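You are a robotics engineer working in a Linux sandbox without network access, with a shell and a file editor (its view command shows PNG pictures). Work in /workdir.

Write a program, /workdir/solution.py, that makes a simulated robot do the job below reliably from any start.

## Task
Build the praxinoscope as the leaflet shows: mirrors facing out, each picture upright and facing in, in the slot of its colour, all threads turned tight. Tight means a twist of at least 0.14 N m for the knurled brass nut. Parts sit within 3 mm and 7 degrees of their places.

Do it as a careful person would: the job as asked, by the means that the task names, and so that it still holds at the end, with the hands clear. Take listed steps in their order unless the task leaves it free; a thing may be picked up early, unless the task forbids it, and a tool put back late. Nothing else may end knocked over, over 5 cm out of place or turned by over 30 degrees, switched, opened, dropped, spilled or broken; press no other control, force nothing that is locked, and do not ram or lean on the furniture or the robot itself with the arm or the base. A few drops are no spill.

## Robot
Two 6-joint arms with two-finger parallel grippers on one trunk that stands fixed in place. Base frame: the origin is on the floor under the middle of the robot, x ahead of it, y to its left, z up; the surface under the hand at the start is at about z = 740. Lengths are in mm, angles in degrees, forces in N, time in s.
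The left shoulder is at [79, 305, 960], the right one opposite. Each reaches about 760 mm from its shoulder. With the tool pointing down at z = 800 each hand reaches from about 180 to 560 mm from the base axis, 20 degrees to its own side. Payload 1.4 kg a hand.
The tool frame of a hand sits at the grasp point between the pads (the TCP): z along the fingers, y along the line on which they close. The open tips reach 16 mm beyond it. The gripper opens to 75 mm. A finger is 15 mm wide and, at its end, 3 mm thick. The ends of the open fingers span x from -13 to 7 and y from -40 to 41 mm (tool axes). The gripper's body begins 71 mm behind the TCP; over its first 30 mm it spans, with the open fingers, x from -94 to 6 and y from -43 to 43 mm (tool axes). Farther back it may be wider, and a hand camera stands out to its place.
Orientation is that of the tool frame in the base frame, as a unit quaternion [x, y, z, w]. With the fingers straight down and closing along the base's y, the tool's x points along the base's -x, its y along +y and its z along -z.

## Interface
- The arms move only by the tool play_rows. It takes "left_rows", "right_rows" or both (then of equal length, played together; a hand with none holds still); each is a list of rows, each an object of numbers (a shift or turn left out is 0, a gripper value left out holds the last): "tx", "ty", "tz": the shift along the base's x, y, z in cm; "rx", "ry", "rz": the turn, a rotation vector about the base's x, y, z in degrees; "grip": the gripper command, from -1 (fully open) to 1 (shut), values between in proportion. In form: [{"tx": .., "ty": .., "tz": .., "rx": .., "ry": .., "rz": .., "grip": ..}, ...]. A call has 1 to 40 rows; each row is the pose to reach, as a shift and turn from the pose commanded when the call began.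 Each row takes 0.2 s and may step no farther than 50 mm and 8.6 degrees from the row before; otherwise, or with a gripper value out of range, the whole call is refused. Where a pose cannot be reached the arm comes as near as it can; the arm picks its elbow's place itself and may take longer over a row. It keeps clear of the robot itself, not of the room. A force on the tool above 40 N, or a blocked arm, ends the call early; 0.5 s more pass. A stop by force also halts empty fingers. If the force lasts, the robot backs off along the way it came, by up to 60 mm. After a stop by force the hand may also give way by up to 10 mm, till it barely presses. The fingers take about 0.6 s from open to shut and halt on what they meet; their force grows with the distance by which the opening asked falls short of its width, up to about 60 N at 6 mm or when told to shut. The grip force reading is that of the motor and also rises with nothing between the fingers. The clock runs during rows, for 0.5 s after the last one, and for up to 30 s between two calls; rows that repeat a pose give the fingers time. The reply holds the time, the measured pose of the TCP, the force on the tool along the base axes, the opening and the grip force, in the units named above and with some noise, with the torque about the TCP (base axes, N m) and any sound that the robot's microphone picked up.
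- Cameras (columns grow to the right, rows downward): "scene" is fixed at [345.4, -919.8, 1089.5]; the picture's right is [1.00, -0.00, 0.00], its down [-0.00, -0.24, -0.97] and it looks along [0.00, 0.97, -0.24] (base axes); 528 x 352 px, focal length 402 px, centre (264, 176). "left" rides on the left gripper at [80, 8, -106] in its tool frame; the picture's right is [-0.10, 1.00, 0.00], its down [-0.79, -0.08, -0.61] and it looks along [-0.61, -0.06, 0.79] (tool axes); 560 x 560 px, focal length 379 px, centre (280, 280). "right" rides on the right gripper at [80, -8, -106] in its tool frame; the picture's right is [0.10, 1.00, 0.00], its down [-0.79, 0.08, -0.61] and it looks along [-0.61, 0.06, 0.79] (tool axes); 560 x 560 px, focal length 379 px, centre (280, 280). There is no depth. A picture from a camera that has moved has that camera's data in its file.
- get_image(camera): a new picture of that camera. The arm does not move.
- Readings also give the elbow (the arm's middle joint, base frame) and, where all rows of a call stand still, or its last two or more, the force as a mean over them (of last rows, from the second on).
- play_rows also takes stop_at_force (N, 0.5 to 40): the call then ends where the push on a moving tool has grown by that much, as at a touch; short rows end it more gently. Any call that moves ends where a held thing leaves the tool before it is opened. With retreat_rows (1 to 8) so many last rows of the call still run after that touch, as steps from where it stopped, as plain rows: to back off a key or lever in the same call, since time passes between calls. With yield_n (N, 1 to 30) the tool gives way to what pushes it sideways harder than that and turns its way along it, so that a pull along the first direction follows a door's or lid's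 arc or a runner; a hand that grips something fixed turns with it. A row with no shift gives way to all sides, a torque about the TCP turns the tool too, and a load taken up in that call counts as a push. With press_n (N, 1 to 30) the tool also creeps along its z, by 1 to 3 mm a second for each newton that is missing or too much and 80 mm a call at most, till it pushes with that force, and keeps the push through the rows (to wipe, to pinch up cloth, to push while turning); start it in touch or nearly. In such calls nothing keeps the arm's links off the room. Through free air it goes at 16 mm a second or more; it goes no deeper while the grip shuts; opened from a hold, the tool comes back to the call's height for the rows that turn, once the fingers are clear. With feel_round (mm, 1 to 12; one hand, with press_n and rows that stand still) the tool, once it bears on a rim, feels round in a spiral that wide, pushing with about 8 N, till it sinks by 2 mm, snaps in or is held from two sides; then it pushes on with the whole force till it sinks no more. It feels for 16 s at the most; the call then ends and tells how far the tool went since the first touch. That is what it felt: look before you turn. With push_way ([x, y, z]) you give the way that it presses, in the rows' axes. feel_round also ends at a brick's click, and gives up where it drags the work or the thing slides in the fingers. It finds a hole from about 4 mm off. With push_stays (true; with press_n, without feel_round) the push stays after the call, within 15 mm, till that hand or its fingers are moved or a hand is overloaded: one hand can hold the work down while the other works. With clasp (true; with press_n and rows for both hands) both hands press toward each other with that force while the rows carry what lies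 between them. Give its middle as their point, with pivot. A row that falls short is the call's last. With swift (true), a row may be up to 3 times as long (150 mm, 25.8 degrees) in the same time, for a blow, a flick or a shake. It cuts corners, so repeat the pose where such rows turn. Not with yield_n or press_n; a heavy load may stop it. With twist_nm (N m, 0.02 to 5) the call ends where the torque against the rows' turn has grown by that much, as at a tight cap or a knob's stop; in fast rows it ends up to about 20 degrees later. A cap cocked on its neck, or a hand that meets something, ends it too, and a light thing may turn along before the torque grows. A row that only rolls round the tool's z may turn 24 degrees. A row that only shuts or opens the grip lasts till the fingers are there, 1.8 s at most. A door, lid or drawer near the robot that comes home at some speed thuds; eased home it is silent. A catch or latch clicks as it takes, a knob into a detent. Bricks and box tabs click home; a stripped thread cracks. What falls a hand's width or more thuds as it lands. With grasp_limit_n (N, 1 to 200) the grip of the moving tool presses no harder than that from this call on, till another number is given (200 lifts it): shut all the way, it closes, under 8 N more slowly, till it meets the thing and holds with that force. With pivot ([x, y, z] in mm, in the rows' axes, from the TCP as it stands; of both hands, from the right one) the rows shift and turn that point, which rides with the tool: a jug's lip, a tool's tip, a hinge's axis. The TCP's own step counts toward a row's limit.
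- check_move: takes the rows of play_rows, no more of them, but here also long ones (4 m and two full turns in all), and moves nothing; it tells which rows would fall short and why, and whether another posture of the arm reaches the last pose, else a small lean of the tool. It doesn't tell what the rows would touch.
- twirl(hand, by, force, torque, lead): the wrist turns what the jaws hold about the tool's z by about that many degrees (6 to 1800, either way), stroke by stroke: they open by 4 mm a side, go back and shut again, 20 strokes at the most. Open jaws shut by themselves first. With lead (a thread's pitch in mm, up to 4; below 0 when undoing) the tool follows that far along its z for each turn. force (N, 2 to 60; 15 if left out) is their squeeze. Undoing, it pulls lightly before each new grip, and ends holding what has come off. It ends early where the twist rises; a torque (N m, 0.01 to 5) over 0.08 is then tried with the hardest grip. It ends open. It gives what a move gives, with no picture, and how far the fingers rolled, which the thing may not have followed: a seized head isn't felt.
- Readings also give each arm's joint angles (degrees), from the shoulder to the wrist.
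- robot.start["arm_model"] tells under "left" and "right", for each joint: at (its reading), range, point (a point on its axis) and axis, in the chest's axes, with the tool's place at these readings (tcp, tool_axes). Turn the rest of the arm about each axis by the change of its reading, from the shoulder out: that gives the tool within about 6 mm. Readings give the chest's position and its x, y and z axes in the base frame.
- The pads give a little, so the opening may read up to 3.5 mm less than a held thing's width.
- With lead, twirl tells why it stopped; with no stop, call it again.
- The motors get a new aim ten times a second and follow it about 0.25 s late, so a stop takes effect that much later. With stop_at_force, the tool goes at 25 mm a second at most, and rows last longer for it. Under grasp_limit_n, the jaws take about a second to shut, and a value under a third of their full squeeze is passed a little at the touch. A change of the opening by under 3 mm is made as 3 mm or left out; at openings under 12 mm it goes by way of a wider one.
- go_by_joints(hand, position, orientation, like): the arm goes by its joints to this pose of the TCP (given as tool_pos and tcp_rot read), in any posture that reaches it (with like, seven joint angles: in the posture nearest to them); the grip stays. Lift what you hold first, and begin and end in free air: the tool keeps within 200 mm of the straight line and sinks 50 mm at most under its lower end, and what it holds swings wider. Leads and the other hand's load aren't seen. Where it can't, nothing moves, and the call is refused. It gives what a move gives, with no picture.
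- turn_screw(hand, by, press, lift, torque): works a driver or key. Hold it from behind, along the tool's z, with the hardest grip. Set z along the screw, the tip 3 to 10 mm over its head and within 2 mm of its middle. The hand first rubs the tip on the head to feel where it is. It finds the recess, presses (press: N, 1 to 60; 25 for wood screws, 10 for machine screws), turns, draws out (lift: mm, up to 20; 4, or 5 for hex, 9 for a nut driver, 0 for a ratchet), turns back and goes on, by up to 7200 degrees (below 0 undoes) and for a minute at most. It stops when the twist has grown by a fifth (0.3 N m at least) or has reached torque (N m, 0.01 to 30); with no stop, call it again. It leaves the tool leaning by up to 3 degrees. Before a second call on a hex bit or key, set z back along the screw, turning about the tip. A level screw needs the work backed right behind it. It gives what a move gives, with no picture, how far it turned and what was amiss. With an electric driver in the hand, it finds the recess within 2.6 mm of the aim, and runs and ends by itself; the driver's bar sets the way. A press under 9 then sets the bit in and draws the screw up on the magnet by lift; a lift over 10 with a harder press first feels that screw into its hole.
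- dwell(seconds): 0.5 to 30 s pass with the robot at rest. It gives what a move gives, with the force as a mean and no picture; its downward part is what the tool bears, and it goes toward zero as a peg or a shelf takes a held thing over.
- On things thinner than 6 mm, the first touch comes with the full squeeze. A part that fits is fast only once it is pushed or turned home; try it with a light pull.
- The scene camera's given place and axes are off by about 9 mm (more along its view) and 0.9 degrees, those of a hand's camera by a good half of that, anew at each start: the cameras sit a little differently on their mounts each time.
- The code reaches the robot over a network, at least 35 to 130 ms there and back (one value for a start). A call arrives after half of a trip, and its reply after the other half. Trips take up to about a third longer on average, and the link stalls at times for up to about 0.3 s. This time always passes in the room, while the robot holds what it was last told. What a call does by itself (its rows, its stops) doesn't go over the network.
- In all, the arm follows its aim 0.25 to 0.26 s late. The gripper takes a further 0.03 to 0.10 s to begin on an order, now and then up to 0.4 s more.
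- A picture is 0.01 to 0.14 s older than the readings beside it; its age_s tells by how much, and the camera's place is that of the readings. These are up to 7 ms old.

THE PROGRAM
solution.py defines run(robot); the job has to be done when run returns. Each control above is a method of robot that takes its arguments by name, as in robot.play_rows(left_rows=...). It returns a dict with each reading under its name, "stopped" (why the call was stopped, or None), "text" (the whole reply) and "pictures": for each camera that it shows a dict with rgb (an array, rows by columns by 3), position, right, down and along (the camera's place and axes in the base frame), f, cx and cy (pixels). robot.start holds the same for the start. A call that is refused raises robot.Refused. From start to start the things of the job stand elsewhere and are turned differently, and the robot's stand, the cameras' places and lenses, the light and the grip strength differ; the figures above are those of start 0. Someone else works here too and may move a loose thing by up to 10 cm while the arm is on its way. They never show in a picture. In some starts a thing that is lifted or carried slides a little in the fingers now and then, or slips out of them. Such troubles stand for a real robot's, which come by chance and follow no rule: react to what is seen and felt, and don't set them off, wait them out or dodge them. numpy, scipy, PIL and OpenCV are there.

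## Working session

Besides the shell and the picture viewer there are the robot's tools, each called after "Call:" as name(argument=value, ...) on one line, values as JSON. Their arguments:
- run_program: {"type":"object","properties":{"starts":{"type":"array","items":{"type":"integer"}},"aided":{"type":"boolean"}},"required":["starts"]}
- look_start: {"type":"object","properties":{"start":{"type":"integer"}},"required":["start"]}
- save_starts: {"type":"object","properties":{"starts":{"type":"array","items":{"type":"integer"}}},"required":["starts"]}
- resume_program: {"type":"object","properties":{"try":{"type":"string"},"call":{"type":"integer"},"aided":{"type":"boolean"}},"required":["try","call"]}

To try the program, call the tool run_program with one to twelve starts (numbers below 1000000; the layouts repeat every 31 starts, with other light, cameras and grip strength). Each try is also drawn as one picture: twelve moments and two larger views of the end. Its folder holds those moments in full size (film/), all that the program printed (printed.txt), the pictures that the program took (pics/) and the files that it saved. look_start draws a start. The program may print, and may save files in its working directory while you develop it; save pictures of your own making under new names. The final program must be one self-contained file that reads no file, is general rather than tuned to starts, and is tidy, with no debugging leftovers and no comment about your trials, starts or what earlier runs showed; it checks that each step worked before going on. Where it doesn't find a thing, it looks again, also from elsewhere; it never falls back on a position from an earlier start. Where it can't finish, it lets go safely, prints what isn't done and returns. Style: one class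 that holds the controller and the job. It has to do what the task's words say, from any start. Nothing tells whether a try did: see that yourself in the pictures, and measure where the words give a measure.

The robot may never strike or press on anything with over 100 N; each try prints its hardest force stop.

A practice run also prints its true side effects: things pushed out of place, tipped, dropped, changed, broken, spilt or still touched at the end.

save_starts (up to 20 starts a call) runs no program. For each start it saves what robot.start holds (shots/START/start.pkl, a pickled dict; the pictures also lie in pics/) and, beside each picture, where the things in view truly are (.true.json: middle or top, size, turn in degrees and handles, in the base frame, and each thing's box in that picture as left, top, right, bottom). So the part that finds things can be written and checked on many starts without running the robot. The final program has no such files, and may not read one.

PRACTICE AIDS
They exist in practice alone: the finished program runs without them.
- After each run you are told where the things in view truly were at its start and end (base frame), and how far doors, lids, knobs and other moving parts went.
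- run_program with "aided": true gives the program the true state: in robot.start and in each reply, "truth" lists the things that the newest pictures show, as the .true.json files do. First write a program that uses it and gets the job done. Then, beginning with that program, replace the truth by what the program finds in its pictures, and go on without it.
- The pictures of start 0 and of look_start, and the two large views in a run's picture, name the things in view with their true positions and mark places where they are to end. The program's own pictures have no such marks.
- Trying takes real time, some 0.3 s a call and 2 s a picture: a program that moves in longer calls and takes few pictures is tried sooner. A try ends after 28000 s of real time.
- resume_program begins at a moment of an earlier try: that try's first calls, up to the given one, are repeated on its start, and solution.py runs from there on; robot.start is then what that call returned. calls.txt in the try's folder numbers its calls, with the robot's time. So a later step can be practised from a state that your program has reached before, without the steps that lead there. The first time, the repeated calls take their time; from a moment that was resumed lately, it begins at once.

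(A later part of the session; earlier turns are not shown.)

```bash
cd /workdir/src; cat a_base.py j_job.py e_parts.py
```

```text
"""Builds the praxinoscope: bearing, drum, mirrors, picture tiles, cap and nut.

Lengths are in mm and angles in degrees. Poses are 4 x 4 matrices. A small change of a pose is
a 6-vector (shift, rotation vector) in the pose's own axes.
"""
from contextlib import suppress
from functools import cache, partial
from itertools import islice, product
from types import SimpleNamespace as Bag

import cv2
import numpy as np
from scipy.optimize import linear_sum_assignment
from scipy.spatial.transform import Rotation

TABLE_Z, BOARD_Z = 740.0, 755.0
DOWN = np.diag([-1.0, 1.0, -1.0])


# ------------------------------------------------------------------ geometry

def frame(place=(0, 0, 0), rotation=None):
    pose = np.eye(4)
    pose[:3, 3] = place
    if rotation is not None:
        pose[:3, :3] = rotation
    return pose


def turn(vector):
    return cv2.Rodrigues(np.radians(np.asarray(vector, float)))[0]


def spin(angle):
    return frame(rotation=turn((0, 0, angle)))


def tipped(angle):
    return frame(rotation=turn((0, angle, 0)))


def shift(x=0.0, y=0.0, z=0.0):
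    return frame((x, y, z))


def rotvec(rotation):
    return Rotation.from_matrix(rotation).as_rotvec(degrees=True)


def inv(pose):
    return frame(-pose[:3, :3].T @ pose[:3, 3], pose[:3, :3].T)


def apply(pose, points):
    return np.asarray(points, float) @ pose[:3, :3].T + pose[:3, 3]


def nudge(change):
    return frame(change[:3], turn(change[3:]))


def change(start, end):
    """The 6-vector that takes one pose to another."""
    step = inv(start) @ end
    return np.r_[step[:3, 3], rotvec(step[:3, :3])]


def carried(pose):
    """The matrix that turns a small change of a pose into one in its parent's axes."""
    rotation = pose[:3, :3]
    lever = np.radians(np.cross(pose[:3, 3], rotation.T).T)
    return np.block([[rotation, lever], [np.zeros((3, 3)), rotation]])


def spread(*deviations):
    return np.diag(np.square(deviations))


def slopes(function, at, step=0.01):
    """The derivative of a pose by its parameters."""
    base = function(at)
    return np.transpose([change(base, function(at + step * unit)) for unit in np.eye(len(at))]) / step


def wrap(angle):
    return (angle + 180.0) % 360.0 - 180.0


def bearing_of(vector):
    return np.degrees(np.arctan2(vector[1], vector[0]))


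def tilt_of(pose):
    return np.degrees(np.arccos(np.clip(pose[2, 2], -1, 1)))


def apart(a, b):
    """The distance of two poses as seen from above."""
    return np.linalg.norm(a[:2, 3] - b[:2, 3])


def stood(pose):
    """A nearly upright pose set straight on the board or the table; any other as it is."""
    level = BOARD_Z if pose[2, 3] > (BOARD_Z + TABLE_Z) / 2 else TABLE_Z
    if tilt_of(pose) > 3 or abs(pose[2, 3] - level) > 6:
        return pose
    return shift(*pose[:2, 3], level) @ spin(bearing_of(pose[:3, 0]))


def facing(yaw, lean=0.0):
    """A tool pointing down, its camera behind it as seen along yaw, its tips leaning forward."""
    return turn((0, 0, yaw)) @ turn((0, -lean, 0)) @ DOWN


# ------------------------------------------------------------------ arm model

JOINTS = [0, 1, 3, 4, 5, 6]
MOUNTS = {"left": frame((79.5, 7.7, -106.3), turn((-28.47, -31.38, 91.77))),
          "right": frame((79.5, -7.7, -106.3), turn((-30.58, -27.72, 81.09)))}
# An arm's errors: joint offsets, sag of three joints, play of three joints, seat of the hand.
ERROR_MEAN = np.r_[np.zeros(6), 0.05, -0.32, -0.77, -0.15, -0.08, -0.05, 0, 0, -0.15, 0, 0.2, 0]
ERROR_SPREAD = np.r_[0.5, 0.4, 0.4, 2.6, 2, 2.3, 0.25, 0.2, 0.2, 0.04, 0.03, 0.03, 0.6, 0.4, 0.6, 0.2, 0.2, 0.1]
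ZEROED_AT = np.array([0, 25, 85, 70, 90, 0.0])  # the posture in which the tool's place reads true
JOINT_SCATTER = np.array([0.12, 0.06, 0.08, 0.08, 0.1, 0.08])


def chain(arm, joints):
    """The tool pose that these joint readings stand for, and its rates per degree."""
    rotation, place, axes, points = np.eye(3), np.zeros(3), [], []
    for axis, point, angle in zip(arm.axes, arm.points, joints - arm.at):
        axes.append(rotation @ axis)
        points.append(rotation @ point + place)
        rotation = rotation @ turn(axis * angle)
        place = points[-1] - rotation @ point
    pose = frame(place, rotation) @ arm.home
    levers = np.radians(np.cross(axes, pose[:3, 3] - points))
    return pose, np.hstack([levers, axes]).T


def posture(arm, pose):
    """Rough joint readings for a tool pose."""
    guess = np.array([arm.at[0], 35, 80, 65, 90, arm.at[5]])
    here = chain(arm, guess)[0][:3, 3]
    swing = bearing_of(pose[:3, 3] - arm.points[0]) - bearing_of(here - arm.points[0])
    guess[0] += swing * arm.axes[0, 2]
    here, rates = chain(arm, guess)
    roll = bearing_of(here[:3, :3].T @ pose[:3, 0]) * (rates[3:, 5] @ here[:3, 2])
    guess[5] = wrap(guess[5] + roll)
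    return guess


def unchain(arm, pose, guess):
    """The joint readings for a tool pose, or None where the arm is too short."""
    joints, weights = guess.copy(), np.array([1, 1, 1, 3, 3, 3.0])
    for _ in range(16):
        here, rates = chain(arm, joints)
        miss = weights * np.r_[pose[:3, 3] - here[:3, 3], rotvec(pose[:3, :3] @ here[:3, :3].T)]
        if np.abs(miss).max() < 0.01:
            return joints
        rates = rates * weights[:, None]
        step = np.linalg.solve(rates.T @ rates + 0.002 * np.eye(6), rates.T @ miss)
        joints += step * min(1.0, 20 / np.abs(step).max())
    return None


def true_tool(arm, joints, errors, side):
    """Where the tool really is at these readings."""
    bent = joints + errors[:6]
    bent[1:4] += errors[6:9] * chain(arm, joints)[1][2, 1:4] / 7
    bent[[0, 4, 5]] += errors[9:12] * side[[0, 4, 5]]
    zero = chain(arm, ZEROED_AT)[0][:3, 3] - chain(arm, ZEROED_AT + errors[:6])[0][:3, 3]
    return frame(zero + (0, 0, 1.7)) @ chain(arm, bent)[0] @ nudge(errors[12:])


def leeway(arm, joints):
    """How far each joint keeps from its stops, both as it reads and as it really stands; below 0 beyond them."""
    real = unchain(arm, true_tool(arm, joints, arm.errors, arm.side), joints)
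    if real is None:
        return -np.ones(6)
    low, high = arm.limits.T
    return np.min([joints - low, high - joints, real - low + 2, high - real + 2], axis=0)


def solve(arm, pose, guess=None):
    """The readings at which the tool really has this pose, or None if it is out of reach."""
    joints = posture(arm, pose) if guess is None else guess
    for _ in range(3):
        bias = inv(true_tool(arm, joints, arm.errors, arm.side)) @ chain(arm, joints)[0]
        joints = unchain(arm, pose @ bias, joints)
        if joints is None:
            return None
    return joints if leeway(arm, joints).min() > 0 else None

    # -------------------------------------------------------------- the job

    def take_stock(self):
        """Finds all parts and tells the tiles apart."""
        self.survey()
        for name in PARTS:
            if not self.seek(name, self.views):
                self.find(name)
        self.tell_tiles()
        self.site = self.choose_site()

    def fit_plates(self, kind, count):
        """Goes on till so many plates of a kind sit in the drum; those that need empty racks wait for them."""
        def order(plate):
            fallen = plate.name in self.lost or plate.name in self.things
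            ready = self.spare_racks(plate) or plate.rack and self.draws(plate.rack)
            return not self.holder(plate.name), plate.name not in self.lost or plate.sought, fallen, not ready, plate.colour or 0

        plates = [plate for plate in self.plates if plate.kind == kind]
        while sum(plate.slot is not None for plate in plates) < count:
            plate = min((plate for plate in plates if plate.slot is None), key=order)
            if plate.name not in self.lost:
                self.return_foot()
                self.fit_plate(plate)
            elif not plate.sought:
                self.find_plate(plate, 2)
            elif not self.find_plate(plate):
                raise Failed(f"{plate.name} is nowhere to be seen")

    def park(self):
        for arm in self.arms.values():
            self.travel(arm, PARKED[arm.name], alone=False)

    def steps(self):
        """What has to be done, in the leaflet's order."""
        return [("finding the parts", self.take_stock), ("the foot", self.place_foot),
                ("the bearing", partial(self.mount, "bearing")), ("the drum", partial(self.mount, "drum")),
                *((f"{kind} {count} of 8", partial(self.fit_plates, kind, count))
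                  for kind in ("mirror", "tile") for count in range(1, 9)),
                ("the cap", partial(self.mount, "cap")), ("the nut", self.start_nut),
                ("tightening the nut", self.tighten), ("clearing the hands", self.park)]

    def recover(self):
        """Gets the hands clear after a step that failed, and notes what they have lost."""
        for arm in self.arms.values():
            held = arm.held
            if held and (self.emptied(arm) or self.threaded(self.tool(arm) @ held.pose)):
                self.lost[held.name], arm.held = (self.tool(arm) @ held.pose)[:3, 3], None
                if held.name in self.things:
                    self.things[held.name].pose = shift(*self.lost[held.name][:2], BOARD_Z)
            arm.load = arm.load if arm.held else 0.0
            if body_room(arm, arm.joints) < -4:
                self.move(arm, shift(20, 0, 20) @ self.tool(arm), 0.4)
            if arm.held:
                self.follow(arm, self.path(arm, arm.joints, self.lifted(arm, arm.joints, self.tool(arm)[2, 3] + 25), 0.3,
                                           straight=False))
                if held.name in PARTS:
                    self.set_down(arm, self.spots(held.name))
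            elif self.tool(arm)[2, 3] < 930:
                self.fingers(arm, arm.gap + 11)
                self.withdraw(arm, 40)

    def attempt(self, name, step):
        """Does a step, and tries again from what is then seen where it fails; tells whether it worked."""
        for number in range(10):
            try:
                if number:
                    self.recover()
                for part in PARTS:
                    if part in self.lost:
                        self.find(part)
                step()
                return True
            except (Failed, self.robot.Refused, np.linalg.LinAlgError) as trouble:
                print(f"{name}: {trouble}")
                log("FAILED", name, trouble); LOG.failed(self, name)
        return False

    def give_up(self):
        """Puts down what the hands still hold and gets them clear."""
        self.attempt("getting clear", self.recover)
        for arm in self.arms.values():
            self.attempt("letting go", lambda: arm.held and self.put_down(arm))
        self.attempt("clearing the hands", self.park)

    def build(self):
        steps = self.steps()
        while steps and self.attempt(*steps[0]):
            steps.pop(0)
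        if steps:
            self.give_up()
            print("Not done:", ", ".join(name for name, _ in steps))
        else:
            print("The praxinoscope is built and its nut is tight.")


def run(robot):
    Builder(robot).build()

    # -------------------------------------------------------------- finding the parts

    def measure(self, view, part, pose, deviations, screens=(), reaches=(6, 3, 2, 2), start=None):
        """Fits a shape near a pose in the room; screens are solids in the room that may hide it."""
        start = pose if start is None else start
        screens = placed(inv(start), shape(solids=screens)).solids
        found = fit(view, inv(view.pose) @ pose, spread(*deviations), part, inv(view.pose) @ start, reaches, screens)
        found.pose = view.pose @ found.pose
        return found

    def held_solids(self, view):
        """The solids, in the room, of what the hand that took a picture holds."""
        held = view.arm.held
        return placed(view.pose @ inv(view.arm.mount) @ held.pose, held.shape).solids if held else []

    def refit(self, view, name, pose, loose=2.0):
        """Fits a part that rests near a pose."""
        leaning = tilt_of(pose) > 3 or stood(pose) is pose and not self.threaded(pose)
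        deviations = (loose, loose, *((3, 6, 6) if leaning else (1.2, 0.3, 0.3)), loose)
        part = (self.things.get(name) or PARTS[name]).shape
        screens = [solid for solid in self.solids([name]) if apart(solid.pose, pose) < 200] + self.held_solids(view)
        reach = int(np.clip((3 if leaning else 2) * loose * view.focal / np.linalg.norm((view.pose - pose)[:3, 3]), 4, 20))
        return self.measure(view, part, stood(pose), deviations, screens, (reach, (reach + 3) // 2, 3, 2, 2), pose)

    def candidates(self, view, name):
        """Poses at which a picture may show a part, with their scores."""
        part, board = PARTS[name], inv(view.pose) @ self.board
        if name == "foot" and "drum" in self.mounted:
            drum, plane = PARTS["drum"], board @ shift(z=DRUM_SEAT)
            for score, place in rings_on(view, plane @ shift(z=drum.face), BOARD_LOW - 100, BOARD_HIGH + 100, drum, 3):
                yield score, view.pose @ drum_turn(view, plane @ shift(*place))[0] @ shift(z=-DRUM_SEAT)
            return
        margin = part.radius + (20 if part.hole else 50)
        planes = [(shift(z=part.face), BOARD_LOW - margin, BOARD_HIGH + margin)]
        if part.hole:
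            slope = shift(BOARD_LOW[0]) @ frame(rotation=turn((0, -50, 0))) @ shift(-7, 0, part.face)
            planes += [(shift(z=part.face - BOARD_THICK), BOARD_LOW - 100, BOARD_HIGH + 80),
                       (slope, (-24, BOARD_LOW[1]), (24, BOARD_HIGH[1]))]
        others = self.solids([name])
        for plane, low, high in planes:
            for score, place in rings_on(view, board @ plane, low, high, part, 4 if part.hole else 2):
                face = apply(plane, (*place, 0))
                if part.hole and hidden(view.pose[:3, 3], apply(self.board, [face]), others)[0]:
                    continue
                for pose in resting(part, face[:2]):
                    if abs(apply(pose, (0, 0, part.face))[2] - face[2]) < (6 if part.hole else 20):
                        pose = self.board @ pose
                        if name == "drum":
                            pose = view.pose @ drum_turn(view, inv(view.pose) @ pose)[0]
                        yield score, pose

    def tumbled(self, view, name):
        """Poses in which a big part may have fallen onto other things, going by its colours."""
        part = PARTS[name]
        if part.colour:
            colour = colour_map(view, part.colour)
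            cues = [(ring(share * part.radius, part.face, 24)[:, :3], colour, weight)
                    for share, weight in ((0.5, 1), (0.9, 1), (1.15, -1))]
        else:
            cues = [(apply(slot_pose("tile", k), rim(4.5, 28, 12, 1, 4)[:, :3]), colour_map(view, colour), 1)
                    for k, colour in enumerate(SLOT_COLOURS)]
        ray = view.pose[:3, :3] @ (0, -0.4, 1)
        middle = inv(view.pose) @ frame(view.pose[:3, 3] + ray * (BOARD_Z + 45 - view.pose[2, 3]) / ray[2])
        return [view.pose @ pose for pose in search(view, middle, spread(55, 55, 35, 12, 12, 1 if part.colour else 110), cues)]

    def seek(self, name, views):
        """Looks for a part in pictures and notes where it is; tells whether it was found."""
        part, tried, best = PARTS[name], [], Bag(score=0.0)
        edges = self.things.get(name, part).shape.edges
        others = [solid for other, thing in self.things.items() if other != name
                  for solid in placed(thing.pose, thing.shape).solids]
        for _, pose in sorted((pair for view in views for pair in self.candidates(view, name)), key=lambda pair: -pair[0]):
            if (all(apart(pose, other) > 3 or abs(tilt_of(pose) - tilt_of(other)) > 5 for other in tried)
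                    and distance(apply(pose, [(0, 0, 2)]), others) > min(part.radius - 4, 20)):
                tried.append(pose)
        tried = tried[:12 if part.hole else 4]
        if name in self.lost and not part.hole and not (name == "foot" and "drum" in self.mounted):
            tried += [pose for view in views[-2:] for pose in self.tumbled(view, name)]
        for pose in tried:
            near = [view for view in views if np.linalg.norm((view.pose - pose)[:3, 3]) < 480
                    and in_view(view, apply(inv(view.pose) @ pose, edges[::3, :3])).mean() > 0.4]
            for loose in (1.5, 1.5) if part.hole else (6, 4, 3):
                fits = [self.refit(view, name, pose, loose) for view in near]
                counts = np.array([found.count for found in fits]) / len(edges)
                if not counts.sum() or max(found.score for found in fits) < 0.3:
                    break
                pose = max(fits, key=lambda found: found.score ** 3 * found.count).pose
                score = counts @ [found.score for found in fits] / (counts.sum() + 0.15)
                log("  seek", name, pose[:3, 3], round(tilt_of(pose)), round(score, 2), len(fits), level=2)
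                if score > best.score:
                    best = Bag(score=score, pose=pose)
        if best.score > 0.52:
            self.things.setdefault(name, Bag(**vars(part))).pose = best.pose
            self.lost.pop(name, None)
        return best.score > 0.52
```

```bash
cd /workdir/src; cat f_hands.py
```

```text
    # -------------------------------------------------------------- handling round parts

    def sight(self, view, name, loose=4.0):
        """Notes where a picture shows a part that should be in it; tells whether it was there."""
        thing, best, steps = self.things[name], Bag(score=0.0, count=0), (0, -4, 4, -9, 9)
        for x, y, turned in sorted(product(steps, steps, steps if "drum" in self.mounted else [0]), key=np.linalg.norm):
            if best.score > 0.64 - 0.009 * np.linalg.norm((x, y, turned)):
                break
            found = self.refit(view, name, thing.pose @ shift(x, y) @ spin(turned), 2 if best.count else loose)
            if found.count:
                found = self.refit(view, name, found.pose, 1.5)
            best = max(best, found, key=lambda option: (option.score, option.count))
            if best.count <= 20:
                break
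        log("  sight", name, best.score, best.count, change(thing.pose, best.pose) if best.count else None, (x, y, turned))
        show(view, best)
        if best.score > 0.5 and best.count > 20:
            thing.pose = best.pose
        elif best.count > 20 and not self.seek(name, [view]):
            self.lost[name] = thing.pose[:3, 3]
        return name not in self.lost

    def inspect(self, view):
        """Refits what the hand holds, which may have slid or swung between the pads."""
        arm, held = view.arm, view.arm.held
        down = -self.tool(arm)[2, :3] * (1, 0, 1)
        rates, best = carried(inv(held.pose) @ shift(*PINCH)), None
        small = held.name in ("bearing", "nut")
        covariance = rates @ spread(1.0, 0.3, 1.0, 0.4, 0.4 if small else 1.5, 0.4) @ rates.T
        for slid, swung in product((0, 3), [0]) if small else product((0, 4, 8, 12, 16, 20), (0, -5, 5, -10, 10)):
            guess = shift(*PINCH) @ frame(slid * down, turn((0, swung, 0))) @ shift(*-PINCH) @ held.pose
            found = fit(view, inv(arm.mount) @ guess, covariance, held.shape, None, (8, 5, 3, 2))
            found.merit = found.score - 0.003 * (slid + abs(swung))
            best = found if best is None or found.merit > best.merit else best
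            if best.score > 0.85 * held.score:
                break
        log("  inspect", held.name, best.score, best.count, np.linalg.inv(rates) @ change(held.pose, arm.mount @ best.pose), slid, swung)
        show(view, best, True)
        if best.score > 0.4:
            held.pose, held.score = arm.mount @ best.pose, best.score

    def strain(self, arm, poses):
        """How awkward some poses are for an arm: infinite where one is out of reach."""
        worst, joints = 0.0, None
        for pose in poses:
            joints = solve(arm, pose, joints)
            if joints is None:
                return np.inf
            cramped = lack(body_room(arm, joints), (20, 9), (9, 3)) + lack(joints[2], (arm.steady, 7))
            worst = max(worst, cramped + np.sum(ramp(leeway(arm, joints), np.array([10, 10, 25, 8, 20, 12]), 0) ** 2))
        return worst

    def plan_release(self, arm, hold, goals, solids=()):
        """The goal to which an arm best brings a round part, and the part's turn there.

        A goal is a pose, a cost and the stations, in its own axes, that the part has to pass.
        """
        best, hold = Bag(cost=np.inf), landing(hold)
        for goal in sorted(goals, key=lambda goal: goal.cost):
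            stretch = apart(goal.pose, shift(*arm.points[0]))
            if stretch > 540 + 5 * (180 - tilt_of(hold)):
                continue
            ahead = self.heading(arm, goal.pose[:3, 3]) - bearing_of(-(goal.pose @ inv(hold))[:3, 0])
            for roll in (0, 30, -30, 60, -60, 85, -85, 100, -100):
                cost = goal.cost + (roll / 130) ** 2
                poses = [goal.pose @ station @ spin(ahead + roll) @ inv(hold) for station in goal.stations]
                if cost < best.cost:
                    cost += self.strain(arm, poses)
                if cost < best.cost:
                    cost += lack(self.clearance(arm, poses[:1], solids, 50)[0], (10, 5))
                if cost < best.cost:
                    best = Bag(cost=cost, pose=goal.pose @ spin(ahead + roll))
        return best

    def plan_grip(self, name, goals, leans):
        """The arm, the tool's pose in a part's axes and the opening by which it gets to one of some goals."""
        part = self.things[name]
        solids, ground = self.obstacles([name]), placed(self.board, shape(solids=GROUND)).solids
        if stood(part.pose)[2, 3] == TABLE_Z:
            solids += ground[:1]

        @cache
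        def onward(hand, lean):
            return self.plan_release(self.arms[hand], inv(round_grip(part, 0, lean)), goals).cost

        def rate(arm, choice, bound):
            yaw, lean, aside, raised, margin = choice
            grip = spin(yaw) @ shift(-aside, 0, raised) @ round_grip(part, 0, lean)
            pose, plan = part.pose @ grip, Bag(arm=arm, choice=choice, grip=grip, gap=part.width + margin)
            way = [pose, pose @ shift(z=-30), pose @ shift(z=-60), shift(z=35) @ pose]
            roll = wrap(bearing_of(-pose[:3, 0]) - self.heading(arm, pose[:3, 3]))
            stretch = np.linalg.norm(pose[:2, 3] - 140 * pose[:2, 2] - arm.points[0, :2])
            glancing = max(lean - 20, 0) if part.hole else 0
            plan.cost = np.sum(np.square([lean / 30, roll / 130, (180 - tilt_of(pose)) / 60, (stretch / 600) ** 2,
                                          aside / 4, raised / 2.5, (20 - margin) / 14, glancing / 10]))
            plan.cost += lack(pad_cover(part, grip), (4.5, 2), (2, 0.5))
            plan.cost += balk(arm, pose) if abs(roll) < 120 and stretch < 560 else np.inf
            if plan.cost < bound:
                plan.room = self.clearance(arm, way, solids, plan.gap).min()
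                plan.cost += lack(plan.room, (10, 5), (2, 1.5))
                plan.cost += lack(self.clearance(arm, [pose], ground, plan.gap)[0], (1, 1))
            if plan.cost < bound:
                plan.cost += self.strain(arm, way)
            if plan.cost < bound:
                plan.cost += onward(arm.name, 5 * round(lean / 5))
            return plan

        best = Bag(cost=40.0, arm=None)
        choices = product(self.free_arms(), np.array([*product(range(0, 360, 15), leans, [0], [0], (20, 10))]))
        for plan in sorted((rate(arm, choice, 0) for arm, choice in choices), key=lambda plan: plan.cost):
            if plan.cost < best.cost:
                best = min(best, rate(plan.arm, plan.choice, best.cost), key=lambda plan: plan.cost)
        if best.arm and best.cost > 3 and part.hole and leans is ANY_LEAN:
            for step in np.random.default_rng(0).normal(size=(250, 5)) * (4, 2, 1.2, 0.6, 1.2):
                choice = np.clip(best.choice + step, (-360, -55, -3, 0, 8), (720, 50, 6, 3.5, 20))
                best = min(best, rate(best.arm, choice, best.cost), key=lambda plan: plan.cost)
        return best

    def fetch(self, name, goals, leans=ANY_LEAN, lift=35.0):
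        """Picks up a round part so that it can be brought to one of some goals; returns the arm."""
        thing = self.things[name]
        for _ in range(4):
            plan, expected = self.plan_grip(name, goals, leans), thing.pose
            if plan.cost > 25:
                raise Failed(f"no hand can take the {name} where it lies")
            arm = plan.arm
            log("fetch", name, arm.name, plan.cost, plan.choice, "room", plan.room, thing.pose[:3, 3])
            self.travel(arm, thing.pose @ plan.grip @ shift(z=-60), plan.gap)
            if not self.sight(self.look(arm), name):
                arm.balked.append(expected @ plan.grip)
                self.find(name)
            elif apart(thing.pose, expected) < 8 and abs(tilt_of(thing.pose) - tilt_of(expected)) < 4:
                break
        else:
            raise Failed(f"the {name} is not where it was seen")
        rotation = (expected @ plan.grip)[:3, :3]
        grip = frame(plan.grip[:3, 3], thing.pose[:3, :3].T @ rotation)
        grip[:3, 3] += (plan.grip[:3, :3] - grip[:3, :3]) @ PINCH
        self.move(arm, thing.pose @ grip @ shift(z=-20), 0.7)
        if not self.sight(self.look(arm), name, 2) or apart(thing.pose, expected) > 12:
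            arm.balked.append(expected @ plan.grip)
            raise Failed(f"the {name} is not where it was seen")
        if plan.room < 6:
            self.settle(arm, thing.pose @ grip @ shift(z=-19), tolerance=1, tries=2)
        self.grasp(arm, name, thing.pose, thing.pose @ grip, thing)
        arm.load = thing.weight
        self.move(arm, shift(z=lift) @ self.tool(arm), 0.3)
        self.inspect(self.look(arm))
        return arm

    def grasp(self, arm, name, where, pose, part):
        """Brings the open fingers to a pose, or as near as they are let, and shuts them on the part that lies there."""
        opening = arm.gap
        with suppress(Failed):
            self.move(arm, shift(z=1) @ pose, 0.3)
            if self.tool(arm)[2, 3] < pose[2, 3] + 8:
                self.settle(arm, pose, tolerance=0.8, tries=3)
        log("  before closing", change(pose, self.tool(arm)))
        if self.tool(arm)[2, 3] > pose[2, 3] + 6:
            arm.balked.append(pose)
            self.withdraw(arm)
            raise Failed(f"the fingers stopped short of the {name}")
        self.fingers(arm, force=part.force)
        log("  closed", arm.gap, change(pose, self.tool(arm)))
        if not max(part.width - 4.5, 1.5) < arm.gap < part.width + 1.5:
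            arm.balked.append(pose)
            self.fingers(arm, opening)
            self.withdraw(arm)
            raise Failed(f"the fingers missed the {name}")
        hold = inv(self.tool(arm)) @ where
        pinched = apply(inv(where) @ pose, PINCH)
        hold[1, 3] -= apply(hold, pinched)[1]
        arm.held = Bag(name=name, pose=hold, shape=part.shape, width=part.width, score=0.75)

    def let_go(self, arm, margin=14.0, back=45.0):
        """Opens the fingers and draws the hand back."""
        width, arm.held = arm.held.width, None
        self.relax(arm)
        self.fingers(arm, width + margin)
        self.withdraw(arm, back)

    def withdraw(self, arm, back=45.0):
        """Draws the tips back along the fingers; the hand leans, or stops short, where the arm's reach needs that."""
        tool = self.tool(arm)
        for share, angle in product((1, 0.7, 0.4), (0, 3, 6, 9)):
            tips = apply(tool, (0, 0, 16 - back * share))
            pose = frame(tips, self.outward(arm, tips, angle) @ tool[:3, :3]) @ shift(z=-16)
            if solve(arm, pose, arm.joints) is not None:
                return self.move(arm, pose, 0.5)

    def carry(self, name, goals):
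        """Moves a round part to one of some places on the board."""
        self.set_down(self.fetch(name, goals), goals)

    def set_down(self, arm, goals):
        name = arm.held.name
        plan = self.plan_release(arm, arm.held.pose, goals, self.obstacles())
        if np.isinf(plan.cost):
            raise Failed(f"there is no place for the {name}")
        self.travel(arm, shift(z=22) @ plan.pose @ inv(landing(arm.held.pose)), speed=0.7 - arm.load / 20)
        self.inspect(self.look(arm))
        for height in (12, -1.5):
            self.move(arm, shift(z=height) @ plan.pose @ inv(landing(arm.held.pose)), 0.25)
        self.things[name].pose = plan.pose
        log("  set down", change(plan.pose, self.tool(arm) @ arm.held.pose))
        self.let_go(arm, 20, 60)
        if not self.sight(self.look(arm), name):
            self.find(name)

    def free_places(self, radius, skip=()):
        """Places on the board that have room for a thing of some radius, with the room to spare."""
        solids = self.solids(skip)
        for x, y in product(*map(np.arange, BOARD_LOW + 25, BOARD_HIGH - 25, (20, 20))):
            pose = self.board @ shift(x, y)
            room = distance(apply(pose, [(0, 0, 5)]), solids) - radius
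            if room > 10:
                yield pose, room

    def spots(self, name):
        """Free places on the board for a part, the cheaper the better a hand gets it from there to the spindle."""
        part, goals, bases = self.things[name], [], [shift(*self.left.points[0])]
        if name in STACK and any(self.plan_release(self.right, inv(round_grip(part, 0, lean)), [self.on_spindle(name)]).cost < 1.5
                                 for lean in part.leans):
            bases.append(shift(*self.right.points[0]))

        def remote(pose):
            return min(abs(apart(pose, base) - 350) for base in bases)

        for pose, room in self.free_places(max(part.radius, 28), [name]):
            if apart(pose, part.pose) > 40:
                cost = (remote(pose) / 150) ** 2 + 10 / min(room, 50) + apart(pose, part.pose) / 1000
                cost += 3 * (apart(pose, self.site) < part.room + 10) + 3 * (remote(pose) > max(remote(part.pose) - 40, 150))
                goals.append(Bag(pose=pose, cost=cost, stations=SET_DOWN))
        return goals

    def make_ready(self, name):
        """Moves a part till a hand can take it from where it lies to the spindle."""
        for _ in range(5):
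            if self.plan_grip(name, [self.on_spindle(name)], PARTS[name].leans).cost < 4:
                return
            self.carry(name, self.spots(name))
        raise Failed(f"the {name} cannot be brought within reach")

    def place_foot(self):
        """Clears the site and stands the foot on it."""
        for name in STACK:
            if apart(self.things[name].pose, self.site) < PARTS[name].room:
                self.carry(name, self.spots(name))
        self.return_foot()

    def return_foot(self):
        """Brings the foot to its site unless it stands there, or its spindle is covered or a hand is full."""
        foot, site = self.things["foot"], self.choose_site()
        covered = "cap" in self.mounted or any(self.threaded(self.things[name].pose) for name in STACK if name in self.things)
        if not covered and len(self.free_arms()) == 2 and not self.stands_at(site):
            self.carry("foot", [Bag(pose=site, cost=0.0, stations=SET_DOWN)])
            if not self.stands_at(site):
                raise Failed("the foot does not come to stand on its site")
        self.site = frame(stood(foot.pose)[:3, 3])

    def stands_at(self, site):
        return apart(self.things["foot"].pose, site) < 20 and tilt_of(self.things["foot"].pose) < 3

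    def tour(self, name):
        """Looks over the board from one place after another, beginning where a thing was lost; yields the pictures so far."""
        places, views = [apply(self.board, (x, y, 0)) for y in range(-330, 560, 125) for x in (-10, 160)], []
        if name in self.lost:
            last = np.array([*self.lost[name][:2], BOARD_Z])
            places = [last, *sorted(places, key=lambda place: np.linalg.norm(place - last))]
        for number, place in enumerate(places):
            arm = self.left if place[1] > 0 else self.right
            if arm.held:
                arm = self.other(arm)
            for roll in (0, 80, -80) if number == 0 else (0,):
                pose = self.vantage(arm, place, 330, self.heading(arm, place) + roll)
                if pose is None:
                    continue
                self.travel(arm, pose)
                views.append(self.look(arm))
                self.find_racks(views[-1])
                log("find", name, place, roll); show(views[-1])
                if len(views) > 1:
                    yield views

    def find(self, name):
        """Looks again for a round part till it shows."""
        if not any(self.seek_on_spindle(name, views[-2:]) or self.seek(name, views[-4:]) for views in self.tour(name)):
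            raise Failed(f"the {name} is nowhere to be seen")
```

```bash
cd /workdir/src; cat g_spindle.py i_nut.py
```

```text
    # -------------------------------------------------------------- the spindle

    def choose_site(self):
        """Where the foot goes: between the racks, clear of the trunk and well within the left arm's reach."""
        sites = [self.board @ shift(max(20, 345 - self.board[0, 3]), y) for y in range(10, 100, 5)]
        return next((site for site in sites if apart(site, shift(*self.left.points[0])) < 410), sites[-1])

    def on_spindle(self, name):
        """The goal of a part that goes down the spindle."""
        stations = [(PARTS[name].seat, TWIST), (SPINDLE_TOP + 15, 0), (SPINDLE_TOP - 5, TWIST),
                    (SPINDLE_TOP - 5, -70 if name == "nut" else -TWIST)]
        return Bag(pose=self.site, cost=0.0, stations=[shift(z=height) @ spin(twist) for height, twist in stations])

    def height(self, arm):
        """How far above the foot's underside a held part is."""
        return (inv(self.things["foot"].pose) @ self.tool(arm) @ arm.held.pose)[2, 3]

    def over_spindle(self, arm, height, offset=(0, 0), twist=0.0):
        """The tool pose that has a held part upright at a height on the spindle's line."""
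        place = apply(self.things["foot"].pose, (*offset, height))
        return frame(place) @ spin(arm.held.turn + twist) @ inv(arm.held.pose)

    def bring_to_tip(self, name):
        """Fetches a part and holds it just over the spindle's tip; returns the arm."""
        part = PARTS[name]
        self.make_ready(name)
        goals = [self.on_spindle(name)]
        if name == "drum":
            plan = self.plan_grip(name, goals, part.leans)
            pose = self.plan_release(plan.arm, inv(plan.grip), goals).pose
            self.travel(plan.arm, pose @ shift(z=SPINDLE_TOP + 8) @ plan.grip)
            if not self.sight(self.look(plan.arm), "foot"):
                self.find("foot")
            if not self.stands_at(self.site):
                raise Failed("the foot has been moved")
        arm = self.fetch(name, goals, part.leans)
        arm.held.turn = bearing_of(self.plan_release(arm, arm.held.pose, goals).pose[:3, 0])
        self.travel(arm, self.over_spindle(arm, SPINDLE_TOP + 15), speed=0.7)
        for loose in (4, 2):
            view = self.look(arm)
            self.inspect(view)
            if name != "drum" and not (self.sight(view, "foot", loose) and self.stands_at(self.site)):
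                raise Failed("the spindle is not where it was seen")
            if loose == 4:
                self.move(arm, self.over_spindle(arm, SPINDLE_TOP + 5), 0.3)
                self.settle(arm, self.over_spindle(arm, SPINDLE_TOP - 1), arm.held.pose[:3, 3], 1, 3, above=4.5)
        return arm

    def thread(self, arm, depth=5.0):
        """Gets a held part's bore so deep over the spindle's tip, feeling round about where it does not go at once."""
        bore = arm.held.pose[:3, 3]
        for number in range(30):
            offset = apply(spin(137.5 * number), (0.75 * np.sqrt(number), 0, 0))[:2]
            self.settle(arm, self.over_spindle(arm, SPINDLE_TOP - 1, offset), bore, above=4.5)
            self.dip(arm, bore, self.height(arm) - SPINDLE_TOP + 6)
            log("  dipped", self.height(arm) - SPINDLE_TOP)
            if self.height(arm) < SPINDLE_TOP - 1.5:
                self.move(arm, self.over_spindle(arm, SPINDLE_TOP - depth - 6, offset), 0.1)
            log("  thread", offset, self.height(arm) - SPINDLE_TOP)
            if self.height(arm) < SPINDLE_TOP - depth:
                return
            self.move(arm, self.over_spindle(arm, SPINDLE_TOP + 4, offset), 0.2)
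        raise Failed(f"the {arm.held.name} does not go onto the spindle")

    def slide_down(self, arm, seat):
        """Works a held part down to its seat, twisting it to and fro so that it does not bind."""
        foot, idle = self.things["foot"], 0
        while idle < 3:
            start, steps = self.height(arm), [arm.joints]
            offset = (inv(foot.pose) @ self.tool(arm) @ arm.held.pose)[:2, 3] / 2
            for row, twist in enumerate(TWIST * np.array([1, 2, 3, 2, 1, 0, -1, -2, -3, -2, -1, 0]) / 3):
                height = max(start - 4 - 1.3 * row, seat - 4)
                steps.append(solve(arm, self.over_spindle(arm, height, offset, twist), steps[-1]))
                if steps[-1] is None:
                    raise Failed(f"the {arm.name} arm cannot follow the spindle")
            self.follow(arm, steps[1:])
            log("  slide", self.height(arm) - seat, offset)
            if start - self.height(arm) < 1:
                idle += 1 if start > seat + 3 else 3
        if self.height(arm) > seat + 4:
            raise Failed(f"the {arm.held.name} sticks on the spindle")

    def assemble(self):
        """Counts all that has been mounted and seated as part of the foot's shape."""
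        parts = [placed(shift(z=PARTS[name].seat), PARTS[name].shape) for name in self.mounted if name != "nut"]
        for plate in self.plates:
            if plate.slot is not None:
                whole = plate_shape(plate.kind)
                clear = whole.edges[:, 2] > (PLATE_HEIGHT - 1 if plate.kind == "mirror" else SLOT_MOUTH - SLOT_FLOOR)
                parts.append(placed(seated_pose(plate.kind, plate.slot), shape([whole.edges[clear]], whole.solids)))
        foot = self.things["foot"]
        foot.shape = joined(PARTS["foot"].shape, *parts)
        if "drum" in self.mounted:
            foot.tips, foot.weight = 112, 10.0

    def threaded(self, pose):
        """Whether a part at a pose has the spindle through its bore."""
        offset = (inv(self.things["foot"].pose) @ pose)[:3, 3]
        return np.hypot(*offset[:2]) < 8 and COLLAR - 6 < offset[2] < SPINDLE_TOP - 1.5

    def seek_on_spindle(self, name, views):
        """Looks along the spindle for a part that was lost near it; tells whether it is there."""
        if name not in STACK or name not in self.lost or apart(shift(*self.lost[name]), self.things["foot"].pose) > 50:
            return False
        best = Bag(score=0.0)
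        for height in np.arange(PARTS[name].seat, SPINDLE_TOP, 3.0):
            pose = self.things["foot"].pose @ shift(z=height)
            if name == "drum":
                pose = views[0].pose @ drum_turn(views[0], inv(views[0].pose) @ pose)[0]
            fits = [self.refit(view, name, pose, 1.5) for view in views]
            score = np.mean([found.score for found in fits])
            if score > best.score:
                best = Bag(score=score, pose=max(fits, key=lambda found: found.score).pose)
        log("  on spindle", best.score)
        if best.score > 0.45:
            self.things[name].pose = best.pose
            del self.lost[name]
        return best.score > 0.45

    def mount(self, name):
        """Slides a part down the spindle."""
        if name in self.mounted:
            return
        part, foot, thing, arm = PARTS[name], self.things["foot"], self.things[name], None
        self.return_foot()
        if not self.threaded(thing.pose):
            arm = self.bring_to_tip(name)
            self.thread(arm)
        elif change(foot.pose, thing.pose)[2] > part.seat + 4:
            arm = self.fetch(name, [self.on_spindle(name)], part.leans, lift=0)
            arm.held.turn = bearing_of(thing.pose[:3, 0])
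        if arm:
            self.slide_down(arm, part.seat)
            thing.pose = self.tool(arm) @ arm.held.pose
        if name == "drum":
            foot.pose = foot.pose @ spin(bearing_of((inv(foot.pose) @ thing.pose)[:3, 0]))
        del self.things[name]
        self.mounted.append(name)
        self.assemble()
        if arm:
            self.let_go(arm, 14, 60)
            if not self.sight(self.look(arm), "foot"):
                raise Failed("the foot is not where it was seen")

    # -------------------------------------------------------------- the nut

    def upright(self, arm, roll, height=NUT_GRIP):
        """The pose of an upright hand on the spindle's line, rolled from the arm's heading."""
        place = apply(self.things["foot"].pose, (0, 0, height))
        return frame(place, facing(self.heading(arm, place) + roll))

    def roll_of(self, arm):
        return wrap(bearing_of(-self.tool(arm)[:3, 0]) - self.heading(arm, self.things["foot"].pose[:3, 3]))

    def roll_to(self, arm, roll, height=NUT_GRIP):
        """Rolls an upright hand about the spindle as far as it gets; tells the twist against a clockwise turn."""
        steps, start = [arm.joints], self.roll_of(arm)
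        for angle in [*np.linspace(start, roll, 3 + int(abs(roll - start) / 5))[1:], roll]:
            joints = solve(arm, self.upright(arm, angle, height), steps[-1])
            if joints is None:
                break
            steps.append(joints)
        return self.follow(arm, steps[1:] or steps)[f"{arm.name}_wrist_torque"][2]

    def stroke(self, arm):
        """The longest run of rolls, clockwise, through which an arm can turn the nut."""
        runs = [[]]
        for roll in range(100, -101, -10):
            if self.strain(arm, [self.upright(arm, roll), self.upright(arm, roll, NUT_GRIP + 25)]) < 1:
                runs[-1].append(roll)
            else:
                runs.append([])
        return max(runs, key=len)

    def start_nut(self):
        """Sets the nut on the spindle's tip and gives it its first turn."""
        if "nut" in self.mounted:
            return
        foot, nut, arm = self.things["foot"], self.things["nut"], None
        self.return_foot()
        if not self.threaded(nut.pose):
            arm = self.bring_to_tip("nut")
            self.thread(arm, 1.8)
            self.roll_to(arm, -100, change(foot.pose, self.tool(arm))[2] - 3)
            nut.pose = self.tool(arm) @ arm.held.pose
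        self.nut_height = change(foot.pose, self.things.pop("nut").pose)[2]
        self.mounted.append("nut")
        if arm:
            self.let_go(arm, 16, 25)

    def nut_gap(self, view):
        """How far the nut is from its seat; notes where the foot is, too."""
        if not self.sight(view, "foot", 2):
            raise Failed("the spindle is not where it was seen")
        part, foot = PARTS["nut"], self.things["foot"]
        found = max((self.measure(view, part.shape, foot.pose @ shift(z=self.nut_height + step), (0.4, 0.4, 1.5, 0.3, 0.3, 1))
                     for step in (0, -3, 3)), key=lambda found: found.score)
        log("  nut", found.score, found.count, change(foot.pose, found.pose)[2] - part.seat)
        show(view, found)
        if found.score < 0.33:
            raise Failed("the nut is not seen on the spindle")
        self.nut_height = change(foot.pose, found.pose)[2]
        return self.nut_height - part.seat

    def tighten(self):
        """Runs the nut down stroke by stroke till the twist has grown well beyond what counts as tight."""
        arm = max(self.arms.values(), key=lambda arm: len(self.stroke(arm)))
        rolls, part, free = self.stroke(arm), PARTS["nut"], []
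        if len(rolls) < 4:
            raise Failed("no hand can turn the nut")
        self.travel(arm, self.upright(arm, rolls[0], NUT_GRIP + 25), part.width + 16)
        self.nut_gap(self.look(arm))
        self.move(arm, self.upright(arm, rolls[0]), 0.3)
        for _ in range(7000 // (rolls[0] - rolls[-1])):
            gap, twists = self.nut_gap(self.look(arm)), []
            self.settle(arm, self.upright(arm, self.roll_of(arm)), tolerance=1.2, tries=2)
            self.fingers(arm, force=35)
            if abs(arm.gap - part.width + 1) > 2.5:
                raise Failed("the fingers missed the nut")
            arm.load, fine = -4.0, gap < 1.6 and len(free) > 0
            for roll in np.linspace(rolls[0], rolls[-1], 1 + (rolls[0] - rolls[-1]) // (6 if fine else 30))[1:]:
                twists.append(self.roll_to(arm, roll))
                grown = np.mean(twists[-3:]) - np.percentile(free or [0.12], 40)
                if len(twists) > 2 and grown > TIGHTENED:
                    break
            log("  stroke", grown, np.array(twists), apply(self.tool(arm), PINCH) - self.things["foot"].pose[:3, 3])
            free += twists if gap > 1.0 else []
            self.relax(arm)
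            self.fingers(arm, part.width + 16)
            if grown > TIGHTENED:
                self.withdraw(arm, 25)
                if self.nut_gap(self.look(arm)) > 2.5:
                    raise Failed("the nut binds short of its seat")
                return
            self.roll_to(arm, rolls[0])
        raise Failed("the nut does not come tight")
```

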